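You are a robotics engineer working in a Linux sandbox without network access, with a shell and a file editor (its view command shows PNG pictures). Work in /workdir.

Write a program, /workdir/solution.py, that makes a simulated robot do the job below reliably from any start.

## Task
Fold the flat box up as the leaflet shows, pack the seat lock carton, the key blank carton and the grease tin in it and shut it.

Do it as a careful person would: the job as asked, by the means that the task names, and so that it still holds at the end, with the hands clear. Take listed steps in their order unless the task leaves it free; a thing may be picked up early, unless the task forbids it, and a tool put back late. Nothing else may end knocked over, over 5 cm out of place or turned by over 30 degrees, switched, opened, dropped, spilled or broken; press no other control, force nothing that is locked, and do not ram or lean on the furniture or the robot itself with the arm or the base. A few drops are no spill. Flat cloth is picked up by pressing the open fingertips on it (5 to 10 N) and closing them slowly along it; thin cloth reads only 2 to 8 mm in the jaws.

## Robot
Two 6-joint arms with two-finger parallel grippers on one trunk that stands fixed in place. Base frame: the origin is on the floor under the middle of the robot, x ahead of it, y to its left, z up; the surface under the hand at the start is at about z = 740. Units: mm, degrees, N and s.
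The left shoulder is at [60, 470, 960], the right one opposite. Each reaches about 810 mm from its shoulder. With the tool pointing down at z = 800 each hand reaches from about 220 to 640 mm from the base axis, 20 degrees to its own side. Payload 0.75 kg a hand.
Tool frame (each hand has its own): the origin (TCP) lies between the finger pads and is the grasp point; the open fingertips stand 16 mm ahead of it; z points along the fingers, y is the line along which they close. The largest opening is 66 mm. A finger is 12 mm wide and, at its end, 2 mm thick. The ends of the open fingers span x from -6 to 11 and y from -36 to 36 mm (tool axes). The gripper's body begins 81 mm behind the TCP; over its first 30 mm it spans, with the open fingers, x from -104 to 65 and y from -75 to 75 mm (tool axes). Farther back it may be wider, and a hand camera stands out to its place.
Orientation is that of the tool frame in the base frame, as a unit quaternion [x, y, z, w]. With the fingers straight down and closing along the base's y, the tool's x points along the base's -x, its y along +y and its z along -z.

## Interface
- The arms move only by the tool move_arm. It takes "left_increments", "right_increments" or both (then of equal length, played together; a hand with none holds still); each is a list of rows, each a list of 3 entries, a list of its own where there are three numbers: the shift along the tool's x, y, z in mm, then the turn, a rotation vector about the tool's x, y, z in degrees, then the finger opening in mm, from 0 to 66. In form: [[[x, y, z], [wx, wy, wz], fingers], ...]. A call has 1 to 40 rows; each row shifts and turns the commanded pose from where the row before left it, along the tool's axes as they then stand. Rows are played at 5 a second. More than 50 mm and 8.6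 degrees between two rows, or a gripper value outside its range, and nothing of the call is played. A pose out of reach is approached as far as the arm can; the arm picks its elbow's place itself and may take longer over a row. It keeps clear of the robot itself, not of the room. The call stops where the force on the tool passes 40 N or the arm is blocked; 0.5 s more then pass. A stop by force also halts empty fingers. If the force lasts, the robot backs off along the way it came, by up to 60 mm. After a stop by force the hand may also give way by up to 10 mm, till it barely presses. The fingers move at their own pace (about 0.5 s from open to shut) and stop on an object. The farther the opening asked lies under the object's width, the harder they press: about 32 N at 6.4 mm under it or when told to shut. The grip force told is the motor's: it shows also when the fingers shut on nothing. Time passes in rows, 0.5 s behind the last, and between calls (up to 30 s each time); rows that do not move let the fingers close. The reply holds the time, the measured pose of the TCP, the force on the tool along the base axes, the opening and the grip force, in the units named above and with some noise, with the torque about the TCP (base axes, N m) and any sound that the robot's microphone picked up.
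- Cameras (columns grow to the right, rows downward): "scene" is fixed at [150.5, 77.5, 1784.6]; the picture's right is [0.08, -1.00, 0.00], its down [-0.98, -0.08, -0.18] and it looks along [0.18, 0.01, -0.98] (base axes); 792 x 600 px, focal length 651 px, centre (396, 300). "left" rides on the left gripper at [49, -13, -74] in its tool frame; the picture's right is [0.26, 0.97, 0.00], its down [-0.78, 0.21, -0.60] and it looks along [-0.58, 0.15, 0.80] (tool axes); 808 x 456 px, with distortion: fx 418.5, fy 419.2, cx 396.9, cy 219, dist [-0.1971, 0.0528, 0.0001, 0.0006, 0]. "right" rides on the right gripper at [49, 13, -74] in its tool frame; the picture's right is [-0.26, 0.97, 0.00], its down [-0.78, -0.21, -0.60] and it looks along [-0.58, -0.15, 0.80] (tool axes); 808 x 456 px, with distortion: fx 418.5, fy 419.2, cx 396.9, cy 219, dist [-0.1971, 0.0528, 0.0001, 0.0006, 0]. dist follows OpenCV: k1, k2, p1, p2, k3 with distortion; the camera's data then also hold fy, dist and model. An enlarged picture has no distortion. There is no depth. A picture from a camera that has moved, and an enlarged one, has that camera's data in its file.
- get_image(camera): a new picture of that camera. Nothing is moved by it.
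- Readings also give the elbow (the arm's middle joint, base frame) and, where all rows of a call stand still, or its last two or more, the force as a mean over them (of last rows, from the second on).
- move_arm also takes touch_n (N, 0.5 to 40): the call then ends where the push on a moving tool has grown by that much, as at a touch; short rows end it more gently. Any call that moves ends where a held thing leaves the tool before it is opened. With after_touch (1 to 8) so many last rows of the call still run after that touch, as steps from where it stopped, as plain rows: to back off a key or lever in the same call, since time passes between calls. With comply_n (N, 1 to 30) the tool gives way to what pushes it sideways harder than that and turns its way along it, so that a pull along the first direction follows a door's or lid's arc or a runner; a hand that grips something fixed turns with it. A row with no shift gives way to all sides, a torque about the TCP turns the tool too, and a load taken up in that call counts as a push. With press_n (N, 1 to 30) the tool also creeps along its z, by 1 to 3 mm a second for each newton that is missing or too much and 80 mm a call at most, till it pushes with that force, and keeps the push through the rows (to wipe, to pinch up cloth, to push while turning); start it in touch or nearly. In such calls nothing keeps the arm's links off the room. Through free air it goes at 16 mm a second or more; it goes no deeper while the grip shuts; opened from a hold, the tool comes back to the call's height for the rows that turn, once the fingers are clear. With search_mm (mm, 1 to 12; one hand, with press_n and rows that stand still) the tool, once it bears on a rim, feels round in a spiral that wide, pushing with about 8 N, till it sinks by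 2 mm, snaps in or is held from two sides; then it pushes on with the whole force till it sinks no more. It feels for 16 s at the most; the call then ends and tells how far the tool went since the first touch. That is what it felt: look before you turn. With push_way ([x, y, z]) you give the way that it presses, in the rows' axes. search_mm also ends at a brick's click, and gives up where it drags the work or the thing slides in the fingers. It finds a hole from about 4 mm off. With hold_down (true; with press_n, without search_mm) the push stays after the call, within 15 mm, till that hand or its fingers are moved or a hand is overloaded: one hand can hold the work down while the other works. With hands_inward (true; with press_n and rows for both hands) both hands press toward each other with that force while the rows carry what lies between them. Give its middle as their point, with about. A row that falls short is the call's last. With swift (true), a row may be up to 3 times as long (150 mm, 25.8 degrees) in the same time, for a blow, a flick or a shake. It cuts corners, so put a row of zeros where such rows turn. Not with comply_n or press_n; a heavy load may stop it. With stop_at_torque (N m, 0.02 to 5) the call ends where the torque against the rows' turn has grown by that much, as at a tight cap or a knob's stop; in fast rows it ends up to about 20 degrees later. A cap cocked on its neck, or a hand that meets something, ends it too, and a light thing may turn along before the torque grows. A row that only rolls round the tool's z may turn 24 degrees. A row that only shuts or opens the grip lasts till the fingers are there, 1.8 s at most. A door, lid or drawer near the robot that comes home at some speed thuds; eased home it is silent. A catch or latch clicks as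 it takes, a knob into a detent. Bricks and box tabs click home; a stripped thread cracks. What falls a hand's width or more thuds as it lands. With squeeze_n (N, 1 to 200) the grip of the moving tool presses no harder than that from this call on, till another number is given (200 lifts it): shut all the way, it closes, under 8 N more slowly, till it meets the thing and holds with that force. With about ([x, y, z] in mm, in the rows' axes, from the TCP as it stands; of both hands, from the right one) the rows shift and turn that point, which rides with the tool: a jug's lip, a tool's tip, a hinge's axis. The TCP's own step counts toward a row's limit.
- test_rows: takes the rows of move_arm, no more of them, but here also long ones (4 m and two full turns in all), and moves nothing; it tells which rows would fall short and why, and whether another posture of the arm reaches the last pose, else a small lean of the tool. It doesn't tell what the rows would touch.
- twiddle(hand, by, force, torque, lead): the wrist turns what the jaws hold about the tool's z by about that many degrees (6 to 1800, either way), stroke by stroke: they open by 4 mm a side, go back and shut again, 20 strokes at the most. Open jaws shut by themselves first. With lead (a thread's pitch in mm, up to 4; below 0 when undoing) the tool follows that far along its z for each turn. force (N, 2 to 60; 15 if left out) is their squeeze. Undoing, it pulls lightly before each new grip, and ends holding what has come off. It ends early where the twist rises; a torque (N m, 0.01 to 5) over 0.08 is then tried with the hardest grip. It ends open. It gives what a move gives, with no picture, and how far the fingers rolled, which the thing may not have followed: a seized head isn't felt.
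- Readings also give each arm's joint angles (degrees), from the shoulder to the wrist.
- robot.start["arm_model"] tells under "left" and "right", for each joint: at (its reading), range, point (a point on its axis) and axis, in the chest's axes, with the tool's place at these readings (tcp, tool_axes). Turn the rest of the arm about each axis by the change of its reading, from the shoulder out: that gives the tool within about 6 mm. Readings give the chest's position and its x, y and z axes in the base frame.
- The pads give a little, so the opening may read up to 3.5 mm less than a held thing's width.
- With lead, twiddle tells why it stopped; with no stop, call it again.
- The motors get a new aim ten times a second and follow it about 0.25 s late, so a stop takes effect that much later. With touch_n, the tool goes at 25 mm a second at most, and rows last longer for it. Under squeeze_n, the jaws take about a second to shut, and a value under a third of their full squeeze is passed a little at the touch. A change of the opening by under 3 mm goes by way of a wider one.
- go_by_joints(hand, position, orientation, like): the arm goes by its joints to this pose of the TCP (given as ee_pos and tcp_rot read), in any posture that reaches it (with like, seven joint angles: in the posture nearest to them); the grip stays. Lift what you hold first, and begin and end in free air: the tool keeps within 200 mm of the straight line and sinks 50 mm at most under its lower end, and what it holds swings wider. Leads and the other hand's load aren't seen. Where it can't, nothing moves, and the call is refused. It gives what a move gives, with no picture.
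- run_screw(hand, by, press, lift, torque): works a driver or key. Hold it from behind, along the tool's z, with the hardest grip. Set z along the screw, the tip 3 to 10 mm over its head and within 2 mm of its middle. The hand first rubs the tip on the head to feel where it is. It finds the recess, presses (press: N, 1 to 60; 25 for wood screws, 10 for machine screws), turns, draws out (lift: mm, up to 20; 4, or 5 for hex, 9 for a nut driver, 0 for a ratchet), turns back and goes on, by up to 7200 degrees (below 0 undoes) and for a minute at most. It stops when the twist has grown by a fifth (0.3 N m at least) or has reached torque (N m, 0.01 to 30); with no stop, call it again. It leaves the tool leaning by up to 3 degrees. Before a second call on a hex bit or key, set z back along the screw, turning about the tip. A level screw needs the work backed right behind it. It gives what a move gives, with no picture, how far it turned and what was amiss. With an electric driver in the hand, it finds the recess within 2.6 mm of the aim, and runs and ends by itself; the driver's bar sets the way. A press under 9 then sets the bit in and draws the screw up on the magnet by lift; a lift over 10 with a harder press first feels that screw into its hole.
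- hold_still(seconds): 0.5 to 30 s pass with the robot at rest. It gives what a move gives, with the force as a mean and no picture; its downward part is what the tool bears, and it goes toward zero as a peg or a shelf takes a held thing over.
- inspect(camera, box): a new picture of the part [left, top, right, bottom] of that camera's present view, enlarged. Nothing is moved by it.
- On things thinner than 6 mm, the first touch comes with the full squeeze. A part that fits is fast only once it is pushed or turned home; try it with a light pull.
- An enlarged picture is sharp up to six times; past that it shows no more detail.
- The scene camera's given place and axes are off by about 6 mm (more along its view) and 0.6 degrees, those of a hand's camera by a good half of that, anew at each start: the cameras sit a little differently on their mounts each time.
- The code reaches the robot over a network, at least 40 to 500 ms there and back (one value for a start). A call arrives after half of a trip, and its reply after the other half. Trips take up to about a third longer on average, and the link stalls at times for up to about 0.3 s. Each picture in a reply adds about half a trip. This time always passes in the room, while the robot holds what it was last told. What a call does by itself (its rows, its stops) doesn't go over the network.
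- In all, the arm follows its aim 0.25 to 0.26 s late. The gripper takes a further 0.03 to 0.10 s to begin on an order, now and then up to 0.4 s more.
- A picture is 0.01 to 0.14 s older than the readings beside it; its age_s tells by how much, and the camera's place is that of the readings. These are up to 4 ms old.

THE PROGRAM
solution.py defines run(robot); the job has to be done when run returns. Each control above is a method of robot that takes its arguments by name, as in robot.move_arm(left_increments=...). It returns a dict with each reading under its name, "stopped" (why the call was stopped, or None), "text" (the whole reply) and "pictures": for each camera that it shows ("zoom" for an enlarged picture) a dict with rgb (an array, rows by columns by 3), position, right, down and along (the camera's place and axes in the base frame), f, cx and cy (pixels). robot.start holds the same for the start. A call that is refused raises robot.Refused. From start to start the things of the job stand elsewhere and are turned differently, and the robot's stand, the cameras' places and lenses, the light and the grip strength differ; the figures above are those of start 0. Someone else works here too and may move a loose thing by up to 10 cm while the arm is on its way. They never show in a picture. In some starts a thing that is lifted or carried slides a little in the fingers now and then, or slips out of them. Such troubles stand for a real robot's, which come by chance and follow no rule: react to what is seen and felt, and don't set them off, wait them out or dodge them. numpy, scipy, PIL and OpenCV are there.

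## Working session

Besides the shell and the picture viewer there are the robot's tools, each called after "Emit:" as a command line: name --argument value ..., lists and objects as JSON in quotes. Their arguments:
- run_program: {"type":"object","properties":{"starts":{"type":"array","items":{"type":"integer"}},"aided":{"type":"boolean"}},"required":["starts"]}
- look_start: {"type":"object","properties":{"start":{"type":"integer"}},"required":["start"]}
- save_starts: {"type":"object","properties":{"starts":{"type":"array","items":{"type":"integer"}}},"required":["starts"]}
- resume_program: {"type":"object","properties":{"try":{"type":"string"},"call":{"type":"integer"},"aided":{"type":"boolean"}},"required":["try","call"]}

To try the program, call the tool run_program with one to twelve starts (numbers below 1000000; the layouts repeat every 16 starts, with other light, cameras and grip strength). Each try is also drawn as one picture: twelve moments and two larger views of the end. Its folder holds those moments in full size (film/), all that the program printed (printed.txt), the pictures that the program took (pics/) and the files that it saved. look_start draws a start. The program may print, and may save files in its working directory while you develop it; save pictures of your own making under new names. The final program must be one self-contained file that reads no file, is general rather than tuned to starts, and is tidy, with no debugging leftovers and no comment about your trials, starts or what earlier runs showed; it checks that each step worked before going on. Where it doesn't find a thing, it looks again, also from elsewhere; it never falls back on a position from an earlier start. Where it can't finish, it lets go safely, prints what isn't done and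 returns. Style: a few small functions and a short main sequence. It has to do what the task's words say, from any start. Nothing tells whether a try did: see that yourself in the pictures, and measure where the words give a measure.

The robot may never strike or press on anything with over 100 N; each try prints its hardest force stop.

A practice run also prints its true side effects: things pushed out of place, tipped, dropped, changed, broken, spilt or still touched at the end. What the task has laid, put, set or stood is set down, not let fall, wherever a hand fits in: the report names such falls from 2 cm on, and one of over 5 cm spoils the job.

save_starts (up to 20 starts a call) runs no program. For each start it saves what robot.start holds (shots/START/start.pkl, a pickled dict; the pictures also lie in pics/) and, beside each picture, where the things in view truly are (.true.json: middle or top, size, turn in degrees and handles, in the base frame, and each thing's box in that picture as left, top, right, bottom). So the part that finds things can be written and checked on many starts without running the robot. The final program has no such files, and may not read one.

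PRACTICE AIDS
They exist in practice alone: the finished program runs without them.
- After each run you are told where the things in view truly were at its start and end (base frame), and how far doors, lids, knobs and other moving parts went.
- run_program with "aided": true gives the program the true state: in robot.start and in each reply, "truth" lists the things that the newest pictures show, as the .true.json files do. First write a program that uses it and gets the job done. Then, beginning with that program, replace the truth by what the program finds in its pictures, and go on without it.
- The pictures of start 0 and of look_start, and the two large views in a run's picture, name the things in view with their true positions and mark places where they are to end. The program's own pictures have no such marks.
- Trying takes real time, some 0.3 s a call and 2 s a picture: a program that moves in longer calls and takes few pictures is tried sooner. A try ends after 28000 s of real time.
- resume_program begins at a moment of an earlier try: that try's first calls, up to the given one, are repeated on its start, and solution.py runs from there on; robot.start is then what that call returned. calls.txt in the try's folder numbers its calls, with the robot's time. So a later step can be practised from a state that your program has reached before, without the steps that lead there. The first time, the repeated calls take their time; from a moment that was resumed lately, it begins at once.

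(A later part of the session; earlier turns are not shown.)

```bash
cd /workdir; cat src/c_job.py; cat src/z_dev.py; cat build
```

```text
# ------------------------------------------------------------------------------------- working at the box

FRONT, LID = -1, 1  # the two ends of the box, and the hands that stand there
WORK_X = 390
TRAY_Y, LID_Y, PACK_Y = 10, -115, -5  # where along its own y the box lies while these are worked on
SLACK = np.array([10, 15, 5])  # how far the box's x, y and yaw may be off that place
WORK_AREAS = ((160, -200, 250), (75, -310, 310))  # half width and ends of what box and hands take up on the table


def along(end, lean):
    """Tool axes with the fingers closing along x and the hand leaning toward its own shoulder."""
    return turn(-end * lean * X) @ turn(-end * 90 * Z) @ DOWN


def across(lean):
    """Tool axes with the fingers closing along y and pointing toward +y by an angle."""
    return turn(lean * X) @ DOWN


def tip(point, axes, width=0, finger=0, force=ZERO, toward=-Z, inset=0):
    """The way that puts a fingertip (-1 or 1; 0 for the middle) on a point, with its corner that leads."""
    point = np.array(point, float)
    corner = TIP + [5 * np.clip(8 * axes[:, 0] @ toward, -1, 1), finger * width / 2, -inset]
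    return Way(point - axes @ corner, axes, width, np.array(force, float), point)


class Job(Rig):
    """The rig together with what is known of the box. One hand may hold the box down while the other works."""

    def __init__(self, robot):
        super().__init__(robot)
        self.stand = Stand()
        self.scene = pinhole(robot.start["pictures"]["scene"])
        self.box = None
        self.locked = set()  # panels that can no longer move
        self.packed = set()  # names of the items that have been set into the box
        self.holder = self.hold_way = None

    def arm(self, end):
        return self.arms[end * self.box.lid < 0]

    def headroom(self):
        """A height at which the hands pass over the box."""
        return 130 if self.box is None else max(130, self.box.rim()[0][:, 2].max() - TABLE + 70)

    def reach(self, end, way):
        self.travel(self.arm(end), self.box.world(way), self.headroom())

    def move(self, end, way, step=22):
        self.go(self.arm(end), self.box.world(way), step)

    def shift(self, end, vector):
        self.go(self.arm(end), self.arm(end).way.moved(self.box.axes @ vector))

    def work(self, end, ways):
        """Plays ways given in box axes. The holding hand pushes back, so that the box stays put."""
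        ways = [self.box.world(way) for way in ways]
        paths = {self.arm(end): ways}
        if self.holder:
            paths[self.holder] = [self.hold_way._replace(force=self.hold_way.force - way.force * [.5, .5, 0])
                                  for way in ways]
        self.play(paths)

    def hold(self, end, way, force):
        """Presses the box down with one hand."""
        self.reach(end, way.moved(6 * Z))
        self.work(end, [way._replace(force=-share * force * Z) for share in (0, .35, .7, 1)])
        self.keep_holding(end)
        self.holder.heading *= 0.4  # friction would otherwise count toward the force at which the robot stops

    def keep_holding(self, end):
        self.holder, self.hold_way = self.arm(end), self.arm(end).way

    def confirm(self, expected=None):
        """Checks that the box is still under the holding hand."""
        before = self.box
        self.look(expected)
        if np.linalg.norm(self.box.origin - before.origin) > 20:
            raise Setback("the box has moved")

    def release(self):
        arm, way, self.holder = self.holder, self.hold_way, None
        if arm:
            self.play({arm: [way._replace(force=share * way.force) for share in (.6, .2, -.1)]})
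            self.go(arm, way.moved(70 * Z))

    def withdraw(self):
        """Gets both hands off the box after a setback, the holding one last."""
        for arm in self.arms:
            if arm is not self.holder and arm.way.place[2] < TABLE + 150:
                free = arm.way.moved(ZERO)._replace(width=max(arm.way.width, 30))
                for ways in ([free, free], line(free, free.moved(15 * Z - 45 * free.axes[:, 2]))):
                    self.send_rows([row for way in ways for row in rows_for({arm: way})])
        self.release()

    def send(self, ways):
        """Takes arms to poses high over the table."""
        paths = {}
        for arm, way in ways.items():
            path = route(arm.way, way, self.headroom())
            path += line(path[-1], way)
            if arm.margin(path) < 0:
                arm.commanded = arm.command(way)
                self.resume(arm)
            elif np.linalg.norm(arm.way.place - way.place) > 1:
                paths[arm] = path
        if paths:
            self.glide(paths)
        for arm in ways:
            if arm.unsure and not self.holder:
                self.resume(arm)

    def park(self):
        """Both hands high and to the sides, out of the scene camera's view."""
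        self.send({arm: Way(np.array([330, 470 * arm.side, 1130.]), along(arm.side, 0), 66) for arm in self.arms})

    def shoot(self, mount):
        return Shot(mount, self.robot.get_image(camera=mount.name)["pictures"][mount.name], self.reading)

    def close_up(self):
        """An enlarged picture of the box by the scene camera."""
        rgb, camera = self.scene
        pixels, size = camera.project(self.box.rim()[0]), np.array(rgb.shape[1::-1])
        half = size / 2 * min(1, ((np.ptp(pixels, axis=0) + 70) / size).max())
        middle = np.clip((pixels.min(0) + pixels.max(0)) / 2, half, size - half)
        part = np.r_[middle - half, middle + half].round().tolist()
        return Shot(self.stand, self.robot.inspect(camera="scene", box=part)["pictures"]["zoom"], self.reading)

    def look(self, expected=None):
        """Fits the box anew to the scene camera's view and the free hands', with some panels' expected angles."""
        free = [arm for arm in self.arms if arm is not self.holder]
        for height, swing in ((190, 30), (190, 30), (280, 60), (340, 90)):
            self.send({arm: Way(np.array([300, 300 * arm.side, TABLE + height]), along(arm.side, 8), 66) for arm in free})
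            views = [self.close_up()] + [self.shoot(arm) for arm in free]
            box = find_folds(views, self.box, expected) if expected else self.box
            spotted = locate(views, box, swing)[0]
            jump = np.linalg.norm(spotted.origin - box.origin) + 2 * abs(spotted["yaw"] - box["yaw"])
            if jump > 25:
                self.box = self.box.changed({name: spotted[name] for name in ("x", "y", "yaw")})
                continue
            loose = [name for name in PANELS if box[name] > 0 and name not in self.locked]
            box, agreeing = fit_box(views, spotted if jump > 8 else box, loose)
            if agreeing >= 30:
                self.box = box
                return
        raise Unfinished("the box cannot be made out")

    def survey(self):
        """Views of the whole table, one after another from different places."""
        self.park()
        yield self.shoot(self.stand)
        for y in (300, 480, 130):
            self.send({arm: Way(np.array([300, y * arm.side, 1020.]), turn(15 * Y) @ DOWN, 66) for arm in self.arms})
            yield from (self.shoot(mount) for mount in (self.stand, *self.arms))


def find_blank(job):
    """Finds the flat blank with the scene camera."""
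    for view in job.survey():
        if view.mount is job.stand:
            guesses = [Box(lid, {"x": 410, "y": 0}) for lid in (1, -1)]
            job.box, share = max((locate([view], guess, 90) for guess in guesses), key=lambda found: found[1])
            if share > 0.6:
                return
    raise Unfinished("the flat box was not found")


def viewpoints(arm, box):
    """Poses, with the wrist turned every way, from which the arm's camera sees the blank."""
    home = np.array([300, 300 * arm.side, 950])
    for lean, roll, pitch, distance, offset in (
            (0, 0, 25, 400, 60), (0, 45, 15, 340, 130), (0, 90, 15, 300, 40), (0, 130, 20, 330, 100),
            (25, 90, 0, 330, -40), (10, 90, 0, 380, 60), (35, 60, 15, 300, 0), (25, 0, 0, 280, 100),
            (0, -45, 15, 300, 150), (-12, 0, 0, 270, 120), (10, 20, -8, 340, 0)):
        axes = turn(-arm.side * lean * X) @ turn(-arm.side * roll * Z) @ turn(pitch * Y) @ DOWN
        target = box.origin + 55 * box.axes[:, 1] + offset * arm.side * Y
        place = target - axes @ (np.array([49, -13 * arm.side, -74]) + distance * np.array([-.45, .12 * arm.side, .88]))
        way = Way(np.clip(place, (250, -500, TABLE + 100), (440, 500, 1100)), axes, 66)
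        for _ in range(20):
            if arm.margin(line(arm.way, way)) > 3:
                yield way
                break
            way = way.moved(0.15 * (home - way.place))


def sight(job, shot, sightings, reaches):
    """Adds a shot of the blank to the sightings and fits its mount again."""
    outline = locate([shot], job.box, 9)[0]
    for reach in reaches:
        sightings[shot] = find_edges(shot, outline, reach)
        related = {other: edges for other, edges in sightings.items() if other.mount in (job.stand, shot.mount)}
        outline = job.box = adjust(related, job.box, reach / 3)


def calibrate(job):
    """Learns the errors of both arms and of all cameras from views of the flat blank."""
    for _ in range(3):
        find_blank(job)
        sightings = {}
        sight(job, job.close_up(), sightings, (16, 8, 4))
        for arm in job.arms:
            for way in viewpoints(arm, job.box):
                job.go(arm, way, 30)
                sight(job, job.shoot(arm), sightings, (16, 8, 4))
            job.park()
        for _ in range(2):
            sightings = {shot: find_edges(shot, job.box, 4) for shot in sightings}
            job.box = adjust(sightings, job.box, 1)
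        last = job.close_up()
        sightings[last] = find_edges(last, job.box, 4)
        good = [shot.mount for shot, edges in sightings.items() if (abs(edges.misses(shot.camera, job.box)) < 1.5).sum() > 40]
        if good.count(job.stand) == 2 and all(good.count(arm) >= 8 for arm in job.arms):
            return
    raise Unfinished("the arms could not be calibrated")


# ------------------------------------------------------------------------------------------ moving things

def search(job, items):
    """Finds some items, looking from one place after another."""
    found = dict.fromkeys(items)
    for view in job.survey():
        found = {item: seen or find_item(view, item) for item, seen in found.items()}
        if all(found.values()):
            return list(found.values())
    raise Unfinished(" and ".join(f"the {item.name}" for item in items if not found[item]) + " cannot be found")


def grasp_way(item, yaw, lean):
    """The open hand round an item, with the fingertips a little below its middle."""
    axes = turn(yaw * Z) @ turn(lean * Y) @ DOWN
    return Way(item.place + item.size[2] / 2 * Z - axes @ (TIP - 4 * Z), axes, min(66, item.size[1] + 24))


def peering(way):
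    """A pose from which the hand's camera sees what a grasp would take."""
    return way.moved(way.axes @ (35, 0, -75)).at_least(80)._replace(width=66)


def carry_height(job, start, end):
    """The height of the TCP at which a held item passes just over what lies on its way."""
    rim = job.box.rim()[0]
    track = np.linspace(start.place, end.place, 20)
    near = np.linalg.norm((rim[:, None] - track)[..., :2], axis=-1).min(1) < 70
    return rim[near, 2].max(initial=TABLE + 25) - TABLE + 36


def hand_room(box, way):
    """How far the gripper's body keeps from the raised card and from the robot's own platform."""
    body = np.array([(-104, 0, -84), (62, 0, -68), (0, 75, -78), (0, -75, -78), (-50, 0, -84)]) @ way.axes.T + way.place
    to_card = np.linalg.norm(box.rim()[0][:, None] - body, axis=-1).min() - 25
    return min(to_card, np.maximum(body[:, 0] - 190, body[:, 2] - 865).min())


def plan_transfer(job, item, goals):
    """The arm and hand poses for moving an item that keep farthest from all limits, or None."""
    plans = []
    yaws = range(0, 360, 30) if item.round else (item.yaw, item.yaw + 180)
    for lean in (0, -10, 10, -20, 20, -30, 30, -40, 40):
        if plans and max(plan[0] for plan in plans) > 10 - 0.25 * abs(lean):
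            break
        for arm, goal, yaw, flip in product(job.arms, goals, yaws, (0, 180)):
            start, end = grasp_way(item, yaw, lean), grasp_way(goal, goal.yaw + flip, lean)
            if min(arm.margin([way]) for way in (start, end, peering(start))) > 0:
                paths = (route(arm.way, peering(start), job.headroom()) + line(peering(start), start),
                         route(start, end, carry_height(job, start, end)) + [end, end.at_least(job.headroom())])
                margin = min(*map(arm.margin, paths), hand_room(job.box, start), hand_room(job.box, end), 10)
                swing = np.linalg.norm(turn_vector(start.axes.T @ end.axes))
                plans += [(margin - 0.25 * abs(lean) - 0.01 * swing, arm, start, end)] * int(margin > 0)
    return max(plans, key=lambda plan: plan[0])[1:] if plans else None


def set_down(job, arm, item, way, height):
    way = way._replace(width=0)
    job.travel(arm, way.moved(Z), height, carrying=True)
    job.play({arm: [way.moved(-Z)]}, carrying=True)
    if arm.measured(job.reading)[2] > way.place[2] + 10:
        raise Setback(f"something is in the way of the {item.name}")
    job.grip(arm, item.size[1] + 6)
    job.go(arm, way.moved(70 * Z)._replace(width=item.size[1] + 6), 18)


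def transfer(job, item, goals):
    """Has a close look at an item and moves it to one of some goals. If it cannot get there, it is put back."""
    for _ in range(4):
        plan = plan_transfer(job, item, goals)
        if not plan:
            raise Setback(f"no arm can take the {item.name} there")
        arm, start, end = plan
        job.travel(arm, peering(start), job.headroom())
        seen = find_item(job.shoot(arm), item)
        if not seen:
            raise Setback(f"the {item.name} is gone")
        swing = 0 if item.round else (seen.yaw - item.yaw + 90) % 180 - 90
        shift, item = seen.place - item.place, seen
        if np.linalg.norm(shift) < 10 and abs(swing) < 8:
            break
    else:
        raise Setback(f"the {item.name} does not lie still")
    start = Way(start.place + shift, turn(swing * Z) @ start.axes, start.width)
    job.travel(arm, start, start.place[2] - TABLE + 40)
    if not -6 < job.grip(arm, 0, squeeze=15) - item.size[1] < 3:
        job.grip(arm, start.width)
        raise Setback(f"missed the {item.name}")
    try:
        set_down(job, arm, item, end, carry_height(job, start, end))
    except Setback:
        if item.size[1] - 6 < job.reading[arm.name + "_width"] < item.size[1] + 3:
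            set_down(job, arm, item, start, carry_height(job, start, end))
        raise


def between(box, goal, share):
    return box.changed({name: box[name] + share * (goal[name] - box[name]) for name in ("x", "y", "yaw")})
< truncated lines 317-347 >
    places = places[places[:, 0] > WORK_X]
    order = np.linalg.norm(places - (450, np.copysign(270, item.place[1]), TABLE), axis=1).argsort()
    return [item._replace(place=place, yaw=0.0) for place in places[order[:40:13]]]


def make_room(job, y):
    """Puts aside the goods that lie in the work area."""
    for _ in range(8):
        top = next(job.survey()).from_above()
        taken = grown(work_area(job, top, y), 2)
        goods = search(job, [item for item in ITEMS if item.name not in job.packed])
        hindering = [item for item in goods if (top.covered([item.corners()]) & taken).any()]
        if not hindering:
            return
        try:
            transfer(job, hindering[0], free_spots(job, top, hindering[0], y))
        except Setback as setback:
            print(f"Putting the {hindering[0].name} aside: {setback}")
            job.withdraw()
    raise Unfinished("no room could be made for the box")


def slide(job, goal):
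    """Slides the blank over the table with a fingertip of each hand on it."""
    box, offset = job.box, np.clip(WORK_X - job.box["x"], -40, 40)
    spots = {job.arm(FRONT): (offset, -30, CARD), job.arm(LID): (offset, 160, CARD)}

    def finger(arm, share, press, friction=0.0, shift=ZERO):
        here, ahead = (at.origin + at.axes @ spots[arm] for at in (between(box, goal, k) for k in (share, share + .01)))
        return tip(here + shift, along(arm.side, 20), force=press * (friction * unit(ahead - here) - Z))

    def misses():
        return {arm: (arm.measured(job.reading) - finger(arm, 1, 0).place) * [1, 1, 0] for arm in spots}

    for arm in spots:
        job.travel(arm, finger(arm, 0, 0, shift=6 * Z), job.headroom())
    job.play({arm: [finger(arm, 0, 0), finger(arm, 0, 4)] + [finger(arm, k, 8, .55) for k in stages(box, goal, 8)]
              for arm in spots})
    beyond = dict.fromkeys(spots, ZERO)
    for _ in range(4):
        beyond = {arm: np.clip(beyond[arm] - miss, -30, 30) for arm, miss in misses().items()}
        job.play({arm: [finger(arm, 1, 8, .55, beyond[arm])] * 2 for arm in spots})
    job.play({arm: [finger(arm, 1, press, shift=miss + height * Z) for press, height in (
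        (8, 0), (8, 0), (5, 0), (2, 0), (-2, 0), (0, 5), (0, 20), (0, 40))] for arm, miss in misses().items()})


def stages(box, goal, step):
    """Shares of the way to a goal, about a step apart."""
    return np.linspace(0, 1, 2 + int((np.linalg.norm(goal.origin - box.origin) + 3 * abs(goal["yaw"] - box["yaw"])) / step))


def round_side(sign, end, lean, slant):
    """The open fingers round a raised side."""
    return tip(81.5 * sign * X + 32 * raised(sign * X, 90 - slant), turn(slant * sign * Y) @ along(end, lean), 50)


def plan_drag(job, goal):
    """The arm and its path for drawing the box along by a raised side, or None."""
    plans = []
    for arm, (side, sign), lean in product(job.arms, SIDES.items(), (0, 15, 30, 40)):
        way = round_side(sign, arm.side * job.box.lid, lean, 0 if job.locked else 10)
        path = [between(job.box, goal, share).world(way) for share in stages(job.box, goal, 15)]
        whole = route(arm.way, path[0], job.headroom()) + path + [path[-1].at_least(job.headroom())]
        margin = min(arm.margin(whole), hand_room(job.box, path[0]), hand_room(goal, path[-1]), 10)
        if job.box[side + " side"] > 50 and margin > 0:
            plans.append((margin - 0.1 * lean, arm, path))
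    return max(plans, key=lambda plan: plan[0])[1:] if plans else None


def drag(job, arm, path):
    job.travel(arm, path[0], job.headroom())
    try:
        job.grip(arm, 0, squeeze=12)
        job.play({arm: [way._replace(width=0) for way in path]})
    finally:
        job.grip(arm, 40)
    job.go(arm, arm.way.moved(45 * Z))


def bring(job, y, slack=SLACK):
    """Brings the box to a station, where both hands reach the next fold."""
    for _ in range(6):
        if (np.abs([station(job, y)[name] - job.box[name] for name in ("x", "y", "yaw")]) < slack).all():
            return
        make_room(job, y)
        job.look()
        goal = between(job.box, station(job, y), min(1, 40 / max(1, abs(job.box["yaw"]))))
        plan = plan_drag(job, goal)
        if plan:
            drag(job, *plan)
        else:
            slide(job, goal)
        job.box = goal
        job.look()
    raise Setback("the box does not go to its place")


# ================================================================ development wrapper
import pickle, base64, time, traceback
np.set_printoptions(precision=1, suppress=True, linewidth=220)
SHORT={'flat box':'box','flat box inner wall':'inner','flat box wall top':'top','flat box front wall':'front','flat box back wall':'back','flat box lid':'lid','flat box lid flap':'flap'}
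DEV=dict(track=[],calls=0,log={},snaps={},job=None,T=None,brief=[],peek=False,stop=None)
LOG=[]
def say(*a): LOG.append(' '.join(map(str,a)))
def true_box(truth,lid):
    T={t['name']:t for t in truth}
    if 'flat box' not in T: return None
    flip=abs((T['flat box']['yaw']+180)%360-180)>90
    names=dict(SHORT)
    for a,n in (('left','far' if flip else 'near'),('right','near' if flip else 'far')):
        for k,v in (('side','side'),('front ear','front ear'),('back ear','back ear'),('lid wing','wing')): names[f'flat box {a} {k}']=n+' '+v
    T={names.get(k,k):t for k,t in T.items()}; l=-1 if flip else 1
    P={'front':(0,-69.1),'back':(0,69.2),'far side':(81.5,0),'near side':(-81.5,0)}
    if abs(T.get('back',{}).get('now',9))<3: P['lid']=(0,116.2)
    if abs(T.get('front',{}).get('now',9))<3: P['top']=(0,-116); P['inner']=(0,-122.9)
    A=[(0,0)];Q=[T['box']['centre'][:2]]
    for k,v in P.items():
        if k in T: A.append((v[0],v[1]*l)); Q.append(T[k]['pivot'][:2])
    A=np.array(A,float)@[1,1j]; Q=np.array(Q,float)@[1,1j]
    z=((Q-Q.mean())*np.conj(A-A.mean())).sum()+3000*np.exp(1j*np.radians(T['box']['yaw']+180*flip)); z/=abs(z); c=Q.mean()-z*A.mean()
    return dict(x=c.real,y=c.imag,yaw=np.degrees(np.angle(z)),tilt=T['box'].get('tilt',0),**{k:t['now'] for k,t in T.items() if 'now' in t and k in PANELS})
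def abbr(k): return ''.join(w[0] for w in k.split()).upper() if ' ' in k else k
def show(t,box=None):
    if not t: return 'no truth'
    s=f"({t['x']:.0f},{t['y']:.0f},{t['yaw']:.1f})"+(f" tilt{t['tilt']:.0f}" if t['tilt']>1 else '')
    if box: s+=f" err({box['x']-t['x']:.1f},{box['y']-t['y']:.1f},{box['yaw']-t['yaw']:.1f})"
    return s+' '+' '.join(f"{abbr(k)}{t[k]:.0f}"+(f"/{box[k]:.0f}" if box and abs(box[k]-t[k])>2.5 else '') for k in PANELS if k in t and (abs(t[k])>1.5 or (box and box[k]>2)))
class Proxy:
    def __init__(s,robot): s.r=robot; s.start=robot.start; s.Refused=robot.Refused
    def __getattr__(s,name):
        if name.startswith('_'): raise AttributeError(name)
        def call(**kw):
            r=getattr(s.r,name)(**kw); DEV['calls']+=1; DEV['clock']=r.get('clock') or DEV.get('clock')
            if r.get('pictures'):
                DEV['log'][DEV['calls']]={k:({c:{a:b for a,b in p.items() if a!='rgb'} for c,p in v.items()} if k=='pictures' else v) for k,v in r.items()}; DEV['log'][DEV['calls']]['reading']={k:v for k,v in DEV['job'].reading.items() if k not in ('pictures','truth','text')}
                if 'truth' in r and ('zoom' in r['pictures'] or 'scene' in r['pictures']): DEV['T']=true_box(r['truth'],1) or DEV['T']
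            if name=='move_arm':
                DEV['track'].append((DEV['calls'],list(kw),DEV.get('act'),[(a.joints,a.heading,a.bias,a.inverse(*a.commanded),a.inverse(*a.read(r)),a.way.force,r[a.name+'_wrist_force'],a.unsure) for a in DEV['job'].arms]))
                for l in r['text'].split('\n'):
                    if not l.startswith(('left_','right_','clock','chest','left joints','right joints','stops so far')) and l.strip(): say('  NOTE',DEV['calls'],l[:200])
            return r
        return call
def wrap(owner,name,before=None,after=None):
    f=getattr(owner,name) if owner else globals()[name]
    def g(*a,**k):
        if before: before(*a,**k)
        r=f(*a,**k)
        if after: after(r,*a,**k)
        return r
    g.__name__=name
    setattr(owner,name,g) if owner else globals().__setitem__(name,g)
def state(job):
    return dict(arms=[{k:(tuple(v) if k=='way' else v) for k,v in a.__dict__.items()} for a in job.arms],stand=job.stand.error,scene=(job.scene[0].shape,tuple(job.scene[1])),
                box=job.box and (job.box.lid,job.box.state),locked=job.locked,packed=set(job.packed),holder=job.holder and job.holder.name,hold_way=job.hold_way and tuple(job.hold_way),calls=DEV['calls'],
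                extra={k:v for k,v in job.__dict__.items() if k not in ('arms','stand','scene','box','locked','packed','holder','hold_way','robot','reading')})
def snap(job,tag):
    DEV['snaps'][DEV['calls'],tag]=pickle.dumps(state(job))
def restore(job,s):
    for a,d in zip(job.arms,s['arms']): a.__dict__.update(d); a.way=Way(*d['way']); a.opening=d.get('opening',a.way.width)
    job.clicks=2*bool(s['locked'])
    job.stand.error=s['stand']; job.scene=(np.zeros(s['scene'][0],np.uint8),Camera(*s['scene'][1])); job.box=s['box'] and Box(*s['box']); job.locked=s['locked']; job.packed=set(s['packed'])
    job.holder=next((a for a in job.arms if a.name==s['holder']),None); job.hold_way=s['hold_way'] and Way(*s['hold_way']); DEV['calls']=s['calls']; job.__dict__.update(s['extra'])
_init=Job.__init__
def init(job,robot):
    if RESUME: robot.start=dict(robot.start,pictures={'scene':dict(rgb=None,f=1,cx=0,cy=0,position=[0,0,0],right=X,down=Y,along=Z)})
    _init(job,robot); DEV['job']=job
    if RESUME:
        S=[(t,pickle.loads(base64.b64decode(b))) for t,b in RESUME]
        restore(job,min(S,key=lambda ts:abs(ts[0]-robot.start['clock'])+sum(abs(d['joints']-a.joints).sum() for d,a in zip(ts[1]['arms'],job.arms)))[1])
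        DEV['resumed']=DEV['calls']
        if job.locked: TRAY_FOLDS.clear()
        DEV['skip']=True
Job.__init__=init
if RESUME: calibrate=lambda job:None
_room=make_room
def make_room(job,y):
    if not DEV.pop('skip',False): say('  room',DEV['calls']); _room(job,y)
_print=print
def print(*a,**k): say('PRINT',DEV['calls'],*a); _print(DEV['calls'],*a,**k)
def looked(r,job,*a,**k):
    DEV['last']=show(DEV['T'],job.box) if DEV['T'] else show(dict(job.box.state,tilt=0)); say('  look',DEV['calls'],'hold' if job.holder else '',DEV['last'])
wrap(Job,'look',lambda job,expected=None,**k:DEV['log'].__setitem__(('look',DEV['calls']),(state(job),expected)),looked)
def begin(job,step=None):
    name=step.panel if step else 'goods'; DEV['t0']=DEV['calls']; DEV['act']=getattr(step,'action',pack).__name__; DEV['tries']=0
    if DEV["stop"] and (job.locked if DEV["stop"]==("locked",) else DEV["stop"]==(getattr(step,"action",pack).__name__,name)[:len(DEV["stop"])]): raise Unfinished("dev stop")
    say('==',DEV['calls'],getattr(step,'action',pack).__name__,name)
def done(r,job,step=None):
    if DEV['calls']>DEV['t0']:
        k=step.panel if isinstance(step,Fold) else None; T=DEV['T'] or {}
        DEV['brief'].append((f"{abbr(k)}={T.get(k,-1):.0f}/{job.box[k]:.0f}" if k else 'packed')+(f"+{T.get('inner',-1):.0f}" if k=='top' else '')+(f"x{DEV['tries']}" if DEV['tries']>1 else ''))
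wrap(None,'fold',begin,done); wrap(None,'pack',begin,done)
def brought(job,y,*a): snap(job,'bring'); DEV['tries']+=1; say('  bring',DEV['calls'])
wrap(None,'bring',brought)
def calibrated(r,job):
    say('cal',DEV['calls'],show(DEV['T'],job.box))
    for m in (job.stand,*job.arms): say(m.name,m.error)
wrap(None,'calibrate',None,calibrated)
for _n in ('slide','drag'): wrap(None,_n,lambda job,*a,_n=_n:(say('  '+_n,DEV['calls'],job.box.origin[:2],round(job.box['yaw']),*([a[0].name] if _n=='drag' else [])),DEV['brief'].append(_n)))
wrap(None,'lock',lambda job:DEV.update(act='lock'),lambda r,job:DEV['brief'].append(f"clicks{job.clicks}:{(DEV['T'] or {}).get('top',-1):.0f}+{(DEV['T'] or {}).get('inner',-1):.0f}"))
wrap(None,'transfer',lambda job,item,goals:say('  transfer',DEV['calls'],item.name,item.place,round(item.yaw),'->',[g.place for g in goals]),lambda r,job,item,goals:DEV['brief'].append(item.name[:4]))
wrap(Leaf,'meeting',lambda leaf,press:press>leaf.press and (say('  slip',DEV['calls']),DEV['brief'].append('slip')))
wrap(Job,'withdraw',lambda job:DEV['brief'].append('SETBACK@%d'%DEV['calls']))
def worked(r,job,paths,carrying=False):
    if any(np.any(w.force) for ways in paths.values() for w in ways) and DEV['peek'] and (DEV['peek'] is True or DEV.get('act') in DEV['peek']):
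        rd=job.reading; o=''
        for arm in paths:
            p=arm.true_pose(arm.inverse(*arm.read(rd)),arm.error)[0]; o+=f" {arm.name[0]} e{p-arm.way.place} F{np.round(rd[arm.name+'_wrist_force'])} w{rd[arm.name+'_width']:.0f}/{rd[arm.name+'_grip_force']:.0f}"
        job.close_up(); say('     ',DEV['calls'],o,'|',show(DEV['T']))
def hands(job,paths,carrying=False):
    n=max(len(v) for v in paths.values())
    for i in range(n):
        w=[paths[a][min(i,len(paths[a])-1)] if a in paths else a.way for a in job.arms]
        if np.linalg.norm(w[0].place-w[1].place)<260:
            g=handsep(w[0][:3],w[1][:3])
            if g[0]<4: say('  NEAR',DEV['calls'],g); DEV['brief'].append(f'NEAR{g[0]:.0f}'); break
wrap(Rig,'play',hands if CHECK else None,worked)
_run=run
def run(robot):
    DEV.update(OPTIONS)
    try: globals().get('experiment',_run)(Proxy(robot))
    except Exception: traceback.print_exc(file=__import__('sys').stdout)
    finally:
        if not OFFLINE: pickle.dump(dict(log=DEV['log'],snaps=DEV['snaps'],track=DEV['track']),open('dev.pkl','wb'))
        if not OFFLINE: open('log.txt','w').write('\n'.join(LOG))
        _print('BRIEF',DEV['calls'],f'cpu{time.process_time():.0f}',DEV.get('clock'),' '.join(DEV['brief']),'|',DEV.get('last'))
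#!/usr/bin/env python3
"""./build final | ./build dev [peek] [stop=action[,panel]] [resume=RUN:CALL] [exp=file] [check]"""
import sys,glob,pickle,base64,os
os.chdir('/workdir'); a=dict((x.split('=',1)+[True])[:2] for x in sys.argv[1:])
s=''.join(open(f).read() for f in sorted(glob.glob('src/[a-y]_*.py')))
if 'final' not in a:
    res=None
    if 'resume' in a:
        res=[]
        for rc in a['resume'].split(','):
            run,call=rc.split(':'); d=sorted(glob.glob(f'runs/{run}*'),key=len)[0]; snaps=pickle.load(open(d+'/dev.pkl','rb'))['snaps']
            key=max(k for k in snaps if k[0]<=int(call)); t=[float(l.split()[1]) for l in open(d+'/calls.txt') if l.split()[0]==str(key[0])][0]
            res.append((t,base64.b64encode(snaps[key]).decode())); print('resume',os.path.basename(d),key,t)
    opt=dict(peek=a.get('peek',False),stop=tuple(a['stop'].split(',')) if 'stop' in a else None)
    s+=f"\nRESUME={res!r}\nOPTIONS={opt!r}\nCHECK={'check' in a}\nOFFLINE=False\n"+open('col.py').read().split('def panel_frames')[0]+open('src/z_dev.py').read()
    if 'exp' in a: s+=open(a['exp']).read()
open(a.get('out','solution.py'),'w').write(s)
```

```bash
cd /workdir; cat src/b_vision.py
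```

```text
# ------------------------------------------------------------------------------------------------- the box
# Box axes: the origin is on the table under the middle of the base, x points away from the robot and y
# toward the lid. With the lid on the robot's right they are a mirror image, and the arms swap roles.

CARD = 2.8
SIDES = {"far": 1, "near": -1}


class Panel(NamedTuple):
    parent: str
    pivot: tuple
    axis: np.ndarray
    outline: list


def both_halves(half):
    return half + [(-x, y) for x, y in reversed(half)]


def one_half(points, sign):
    return [(sign * x, y) for x, y in points][::sign]


PANELS = {
    "base": Panel(None, (0, 0), X, both_halves([(81.5, -69.1), (81.5, 69.2)])),
    "front": Panel("base", (0, -69.1), -X, both_halves([(83.2, -116), (83.2, -69.1)])),
    "top": Panel("front", (0, -116), -X, both_halves([(79, -122.9), (79, -116)])),
    "inner": Panel("top", (0, -122.9), -X,
                   both_halves([(26, -167), (28, -170.3), (60, -170.3), (62, -167), (76, -167), (79, -122.9)])),
    "back": Panel("base", (0, 69.2), X, both_halves([(81.5, 69.2), (81.5, 116.2)])),
    "lid": Panel("back", (0, 116.2), X, both_halves([(77.8, 116.2), (77.8, 244)])),
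    "flap": Panel("lid", (0, 244), X, both_halves([(72, 244), (60.6, 282.6)])),
}
for _name, _sign in SIDES.items():
    PANELS[_name + " side"] = Panel("base", (81.5 * _sign, 0), -_sign * Y, one_half(
        [(81.5, -66.3), (128.5, -66.3), (128.5, 66.3), (81.5, 66.3)], _sign))
    PANELS[_name + " front ear"] = Panel(_name + " side", (0, -65.7), -X, one_half(
        [(84.6, -125), (117, -125), (126.8, -105.5), (126.8, -65.7), (84.6, -65.7)], _sign))
    PANELS[_name + " back ear"] = Panel(_name + " side", (0, 65.7), X, one_half(
        [(84.6, 65.7), (126.8, 65.7), (126.8, 100.6), (117, 120.2), (84.6, 120.2)], _sign))
    PANELS[_name + " wing"] = Panel("lid", (76.9 * _sign, 0), -_sign * Y, one_half(
        [(76.9, 122.8), (84, 123.7), (92.4, 128.8), (101, 137.6), (108.5, 149.5), (116, 165), (116, 222.3),
         (76.9, 237)], _sign))


def rim_samples():
    """Points along all panels' rims: their panel, place, outward normal and whether the card is cut there."""
    samples = []
    for index, (name, panel) in enumerate(PANELS.items()):
        hinged = [other for other in PANELS.values() if other.parent and (other is panel or other.parent == name)]
        corners = np.c_[panel.outline, np.zeros(len(panel.outline))]
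        for start, end in zip(corners, np.roll(corners, -1, 0)):
            length, along = np.linalg.norm(end - start), unit(end - start)
            for distance in np.linspace(2, length - 2, int(length / 5) + 1) if length > 5 else ():
                point = start + distance * along
                cut = all(np.linalg.norm(np.cross(point - (*other.pivot, 0), other.axis)) > 1.5 for other in hinged)
                samples.append((index, point, np.cross(along, Z), cut))
    return [np.array(column) for column in zip(*samples)]


RIM_PANEL, RIM_POINT, RIM_NORMAL, RIM_CUT = rim_samples()


class Box:
    """Where the box lies (x, y, yaw), on which side its lid is, and how far each panel is folded."""

    def __init__(self, lid, state):
        self.lid, self.state = lid, state
        self.origin = np.array([self["x"], self["y"], TABLE])
        self.axes = turn(self["yaw"] * Z) @ np.diag([1.0, lid, 1.0])
        frames = {None: (self.axes, self.origin)}
        for name, panel in PANELS.items():
            axes, shift = frames[panel.parent]
            fold, pivot = turn(self[name] * panel.axis), np.array([*panel.pivot, CARD / 2])
            frames[name] = axes @ fold, shift + axes @ (pivot - fold @ pivot)
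        self.turns, self.shifts = (np.array(column) for column in zip(*list(frames.values())[1:]))

    def __getitem__(self, name):
        return self.state.get(name, 0.0)

    def changed(self, changes):
        return Box(self.lid, {**self.state, **changes})

    def world(self, way):
        """A way given in box axes, in the base frame."""
        return Way(self.origin + self.axes @ way.place, self.axes @ way.axes @ np.diag([1, self.lid, 1]),
                   way.width, self.axes @ way.force, self.origin + self.axes @ way.point)

    def rim(self, level=CARD / 2, chosen=slice(None)):
        """The rim samples at a level within the card: places, outward normals and their panels' normals."""
        turns = self.turns[RIM_PANEL[chosen]]
        faces = turns[:, :, 2]
        places = np.einsum("nij,nj->ni", turns, RIM_POINT[chosen]) + self.shifts[RIM_PANEL[chosen]]
        return places + np.reshape(level, (-1, 1)) * faces, np.einsum("nij,nj->ni", turns, RIM_NORMAL[chosen]), faces

    def slabs(self):
        """The corners of each panel."""
        return [np.array([(*corner, level) for corner in panel.outline for level in (0, CARD)]) @ axes.T + shift
                for panel, axes, shift in zip(PANELS.values(), self.turns, self.shifts)]


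# ------------------------------------------------------------------------------------------------ pictures

class Camera(NamedTuple):
    """A pinhole camera; its axes are right, down and along."""
    place: np.ndarray
    axes: np.ndarray
    focal: float
    centre: np.ndarray

    def project(self, points):
        local = (points - self.place) @ self.axes
        return self.centre + self.focal * local[..., :2] / np.maximum(local[..., 2:], 10)

    def on_plane(self, pixels, height):
        """Where the rays through these pixels meet a level plane."""
        rays = np.concatenate([pixels - self.centre, np.full((*pixels.shape[:-1], 1), self.focal)], -1) @ self.axes.T
        return self.place + rays * (height - self.place[2]) / rays[..., 2:]


def sample(image, pixels):
    pixels = pixels.astype(np.float32)
    return cv2.remap(image, pixels[..., 0], pixels[..., 1], cv2.INTER_LINEAR)


def disc(radius):
    return cv2.getStructuringElement(cv2.MORPH_ELLIPSE, (2 * int(radius) + 1,) * 2)


def grown(mask, radius):
    return ndimage.distance_transform_edt(~mask) <= radius


def pinhole(picture):
    """A picture of the robot as colours and a camera without distortion."""
    axes = Rotation.from_matrix(np.stack([picture[name] for name in ("right", "down", "along")], 1)).as_matrix()
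    rgb, focal, centre = picture["rgb"], picture["f"], np.array([picture["cx"], picture["cy"]]) - 0.5
    if "dist" in picture:
        lens = np.array([[focal, 0, centre[0]], [0, picture["fy"], centre[1]], [0, 0, 1]])
        focal = 0.9 * focal
        ideal = np.array([[focal, 0, centre[0]], [0, focal, centre[1]], [0, 0, 1]])
        rgb = cv2.undistort(rgb, lens, np.array(picture["dist"], float), None, ideal)
    return rgb, Camera(np.array(picture["position"], float), axes, focal, centre)


class View:
    """A picture, with the colour measures that tell card, table, goods and robot apart."""

    def __init__(self, rgb, camera):
        self.rgb, self.camera = rgb, camera
        self.pixel = (camera.place[2] - TABLE) / camera.focal / max(0.5, -camera.axes[2, 2])  # mm on the table
        self.red, self.green, self.blue = cv2.split(np.log(cv2.GaussianBlur(np.float32(rgb), (0, 0), 0.8) + 4))
        self.tan = self.red - self.blue
        shade = np.percentile(self.red, 85) - self.red
        pink = self.red - 2 * self.green + self.blue  # alike for card and table
        self.goods = {"red": (pink - np.median(pink[shade < 0.65]) > 0.2) & (self.red - self.green > 0.2),
                      "blue": self.tan < -0.5,
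                      "yellow": (self.green - self.blue > 0.62) & (self.red - self.green < 0.4)}
        goods = cv2.morphologyEx(np.any(list(self.goods.values()), 0).astype(np.uint8), cv2.MORPH_OPEN, disc(1))
        grey = self.tan < np.percentile(self.tan[shade < 0.65], 30) + 0.05
        robot = (shade > np.where(grey, 0.65, 1.2)) & (goods == 0)
        self.robot = cv2.dilate(cv2.morphologyEx(robot.astype(np.uint8), cv2.MORPH_OPEN, disc(3)), disc(3)) > 0
        self.clear = ~self.robot & (cv2.dilate(goods, disc(3)) == 0)

    def from_above(self):
        """The table as this camera would show it if it looked straight down, at 4 mm a pixel."""
        place = self.camera.place
        camera = Camera(place, np.stack([-Y, -X, -Z], 1), (place[2] - TABLE) / 4, (np.array([640, 760]) - place[1::-1]) / 4)
        pixels = np.moveaxis(np.mgrid[:170, :320][::-1], 0, -1)
        smooth = cv2.GaussianBlur(self.rgb, (0, 0), max(0.3, 1.2 / self.pixel))
        return View(sample(smooth, self.camera.project(camera.on_plane(pixels, TABLE))), camera)

    def covered(self, solids):
        """The pixels that some convex solids cover."""
        mask = np.zeros(self.tan.shape, np.uint8)
        for corners in solids:
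            cv2.fillConvexPoly(mask, cv2.convexHull(np.int32(16 * self.camera.project(corners))), 1, shift=4)
        return mask > 0

    def cardness(self, box):
        """From 1 on card to -1 on the table, whose colour is taken from round the box; 0 where it is hidden."""
        inside = self.covered(box.slabs())
        ring = grown(inside, 50 / self.pixel) & ~inside & self.clear
        level = np.percentile(self.tan[ring if ring.any() else self.clear], 40)
        return np.float32(np.clip((self.tan - level - 0.11) / 0.06, -1, 1) * self.clear)

    def flutes(self):
        """High along the dark cut edges of raised card."""
        lines = cv2.morphologyEx(self.red, cv2.MORPH_BLACKHAT, disc(max(2, 3 / self.pixel)))
        lines = cv2.GaussianBlur(lines, (0, 0), 1.2 / self.pixel)
        return np.float32((np.clip(lines / 0.2, 0, 1) - 0.25) * self.clear)


def locate(views, box, swing):
    """Searches the table for the box's outline, turned by up to `swing`. Gives the best match and its share."""
    tops = [view.from_above() for view in views]
    maps = [cv2.copyMakeBorder(top.cardness(box), *[80] * 4, cv2.BORDER_CONSTANT) for top in tops]
    shifts = 4.0 * np.stack([np.mgrid[80:-81:-1, 80:-81:-1][axis] for axis in (0, 1)], -1)
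    best = -np.inf, box
    for spin in np.arange(-swing, swing + 1, 3):
        guess = box.changed({"yaw": box["yaw"] + spin})
        score = area = 0
        for top, cardness in zip(tops, maps):
            inside = top.covered(guess.slabs())
            score = score + cv2.matchTemplate(cardness, np.float32(2.0 * inside - grown(inside, 6)), cv2.TM_CCORR)
            area += grown(inside, 6).sum()
        score = score / area - 2e-4 * (np.linalg.norm(shifts, axis=-1) + 2 * abs(spin)) * (swing < 90)
        if score.max() > best[0]:
            x, y = guess.origin[:2] + shifts.reshape(-1, 2)[score.argmax()]
            best = score.max(), guess.changed({"x": x, "y": y})
    return best[1], best[0]


def find_folds(views, box, expected):
    """Searches the angles of some panels: first on the way to those expected, then each by itself."""
    maps = [(view, view.cardness(box), view.flutes()) for view in views]

    def match(guess, names):
        cut = RIM_CUT & np.isin(RIM_PANEL, [i for i, (name, panel) in enumerate(PANELS.items())
                                            if name in names or panel.parent in names])
        (places, normals, _), slabs = guess.rim(chosen=cut), guess.slabs()
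        total = 0
        for view, cardness, flutes in maps:
            facing = np.clip((unit(view.camera.place - places) * normals).sum(1), 0, 1)
            total += cardness[view.covered(slabs)].sum() * view.pixel ** 2
            total += 30 * facing @ sample(flutes, view.camera.project(places)[None])[0]
        return total

    found = max((box.changed({name: box[name] + share * (angle - box[name]) for name, angle in expected.items()})
                 for share in np.arange(0, 1.4, 0.05)), key=lambda guess: match(guess, expected))
    for name in expected:
        found = max((found.changed({name: max(0.0, found[name] + change)}) for change in range(-24, 25, 3)),
                    key=lambda guess: match(guess, [name]) - 3 * abs(guess[name] - found[name]))
    return found


class Edges(NamedTuple):
    """Where a picture shows some of the box's rim samples, measured across the rim."""
    chosen: np.ndarray
    levels: np.ndarray
    pixels: np.ndarray
    normals: np.ndarray

    def misses(self, camera, box):
        return ((camera.project(box.rim(self.levels, self.chosen)[0]) - self.pixels) * self.normals).sum(1)


def find_edges(view, box, reach):
    """Looks up to `reach` pixels to either side of the box's outline for the step from card to table."""
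    places, normals, faces = box.rim()
    sight = view.camera.place - places
    levels = CARD * (((sight * faces).sum(1) > 0) != ((sight * normals).sum(1) > 0))
    places = box.rim(levels)[0]
    pixels = view.camera.project(places)
    across = unit(view.camera.project(places + np.cross(faces, normals)) - pixels)[:, ::-1] * [1, -1]
    inside = np.float32(view.covered(box.slabs()))
    before, behind = sample(inside, pixels + np.array([-2, 2])[:, None, None] * across)
    across *= np.sign(before - behind)[:, None]
    outer = (abs(before - behind) > 0.5) & (sample(inside, (pixels + 7 * across)[None])[0] == 0)

    offsets = np.arange(-reach - 5, reach + 6)
    probes = pixels[:, None] + offsets[:, None] * across[:, None]
    steps = ndimage.correlate1d(sample(view.tan, probes), np.array([1, 1, 1, 1, 0, -1, -1, -1, -1]) / 4)[:, 4:-4]
    clear = ndimage.minimum_filter1d(sample(np.float32(view.clear), probes), 9)[:, 5:-5] > 0.9
    left, middle, right = steps[:, :-2], steps[:, 1:-1], steps[:, 2:]
    peaks = (middle >= left) & (middle > right) & (middle > 0.08) & clear
    best = np.arange(len(pixels)), (peaks * np.minimum(middle, 0.3) * (1 - 0.4 * abs(offsets[5:-5]) / reach)).argmax(1)
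    found = offsets[5:-5][best[1]] + 0.5 * ((left - right) / (left - 2 * middle + right - 1e-9))[best]
    chosen = np.flatnonzero(outer & peaks.any(1))
    return Edges(chosen, levels[chosen], (pixels + found[:, None] * across)[chosen], across[chosen])


def fit_box(views, box, loose):
    """Fits the box's place and its loose panels to its outline. Also gives how many rim samples agree."""
    names = ["x", "y", "yaw", *loose]
    start = np.array([box[name] for name in names])
    doubt = np.array([8, 8, 3] + [3] * len(loose))
    for reach in (10, 5, 2.5):
        found = [(view, find_edges(view, box, int(reach / view.pixel) + 1)) for view in views]

        def misses(values):
            guess = box.changed(dict(zip(names, values)))
            return np.concatenate([edges.misses(view.camera, guess) * view.pixel * weight
                                   for (view, edges), weight in zip(found, (1, 0.4, 0.4))] + [(values - start) / doubt])

        fit = least_squares(misses, [box[name] for name in names], loss="cauchy", f_scale=reach / 4, xtol=1e-4)
        box = box.changed(dict(zip(names, fit.x)))
    return box, (abs(fit.fun[:-len(names)]) < 1).sum()


# --------------------------------------------------------------------------------------------- calibration

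class Stand:
    """The mount of the scene camera."""
    name = "scene"
    DOUBT = np.array([4, 4, 8, .5, .5, .5])

    def __init__(self):
        self.error = np.zeros(6)

    def true_camera(self, told, reading, error):
        return told._replace(place=told.place + error[:3], axes=turn(error[3:]) @ told.axes)


class Shot(View):
    """A view from a camera on the stand or on an arm, placed by what is known of that mount's errors."""

    def __init__(self, mount, picture, reading):
        rgb, self.told = pinhole(picture)
        self.mount, self.reading = mount, reading
        super().__init__(rgb, self.camera_for(mount.error))

    def camera_for(self, error):
        return self.mount.true_camera(self.told, self.reading, error)


def adjust(sightings, box, scale):
    """Fits the mounts' errors and the blank's place to the edges seen in some shots."""
    mounts = list(dict.fromkeys(shot.mount for shot in sightings))
    splits = np.cumsum([len(mount.error) for mount in mounts])

    def unpack(values):
        *errors, place = np.split(values, splits)
        return dict(zip(mounts, errors)), box.changed(dict(zip(("x", "y", "yaw"), place)))

    def misses(values):
        errors, guess = unpack(values)
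        seen = np.concatenate([edges.misses(shot.camera_for(errors[shot.mount]), guess)
                               for shot, edges in sightings.items()])
        return np.concatenate([np.arctan(seen / scale) * scale] + [3 * errors[m] / m.DOUBT for m in mounts])

    start = np.concatenate([mount.error for mount in mounts] + [[box["x"], box["y"], box["yaw"]]])
    errors, box = unpack(least_squares(misses, start, max_nfev=8, x_scale="jac").x)
    for shot in sightings:
        shot.mount.error = errors[shot.mount]
        shot.camera = shot.camera_for(shot.mount.error)
    return box


# --------------------------------------------------------------------------------------------------- goods

class Item(NamedTuple):
    """One of the things to pack; where it is, its place is the middle of its underside."""
    name: str
    colour: str
    size: tuple
    place: np.ndarray = None
    yaw: float = 0.0

    @property
    def round(self):
        return self.size[0] == self.size[1]

    def corners(self):
        ring = np.transpose(cos_sin(np.arange(0, 360, 15))) if self.round else product((-1, 1), repeat=2)
        corners = np.array([(x / 2, y / 2, z) for x, y in ring for z in (0, 1)]) * self.size
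        return corners @ turn(self.yaw * Z).T + self.place


ITEMS = (Item("seat lock carton", "blue", (85, 42, 22)), Item("key blank carton", "yellow", (62, 34, 18)),
         Item("grease tin", "red", (44, 44, 20)))


def find_item(view, item):
    """The item as it best fits the largest patch of its colour within reach, or None."""
    mask = cv2.morphologyEx(np.uint8(view.goods[item.colour]), cv2.MORPH_OPEN, disc(0.7 / view.pixel))
    mask = cv2.morphologyEx(mask, cv2.MORPH_CLOSE, disc(max(1, 7 / view.pixel)))
    patches = [hull[:, 0] for hull in map(cv2.convexHull, cv2.findContours(mask, cv2.RETR_EXTERNAL, 1)[0])]
    grounds = [np.float32(view.camera.on_plane(patch, TABLE + item.size[2] / 2)[:, :2]) for patch in patches]
    areas = [cv2.contourArea(ground) * (abs(ground.mean(0) - (450, 0)) < (330, 640)).all() for ground in grounds]
    if max(areas, default=0) < 0.3 * item.size[0] * item.size[1]:
        return None
    patch, (middle, _, slant) = patches[np.argmax(areas)], cv2.minAreaRect(grounds[np.argmax(areas)])
    ways = np.transpose(cos_sin(np.arange(0, 360, 10)))
    hidden = sample(np.float32(view.robot), (patch[(patch @ ways.T).argmax(0)] + 3 * ways)[None])[0]

    def beyond(values):
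        outline = view.camera.project(item._replace(place=values[:3], yaw=values[3]).corners())
        return ((outline @ ways.T).max(0) - (patch @ ways.T).max(0) - values[4]) * view.pixel

    def misses(values):
        """Glare and whatever lies in front take away from the patch, so it may fall short of the outline."""
        gaps = beyond(values)
        gaps = np.where(gaps > 0, np.arctan(gaps) * (1 - 0.6 * hidden), gaps)
        return np.r_[gaps, (values[2] - TABLE) / 3, values[4] - 0.7]

    fit = min((least_squares(misses, [*middle, TABLE, yaw, 0], loss="soft_l1") for yaw in (slant, slant + 90)),
              key=lambda fit: fit.cost)
    agrees = np.mean(abs(beyond(fit.x)) < 1 + view.pixel) > 0.55 and beyond(fit.x).min() > -5
    return item._replace(place=fit.x[:3], yaw=fit.x[3]) if agrees else None
```

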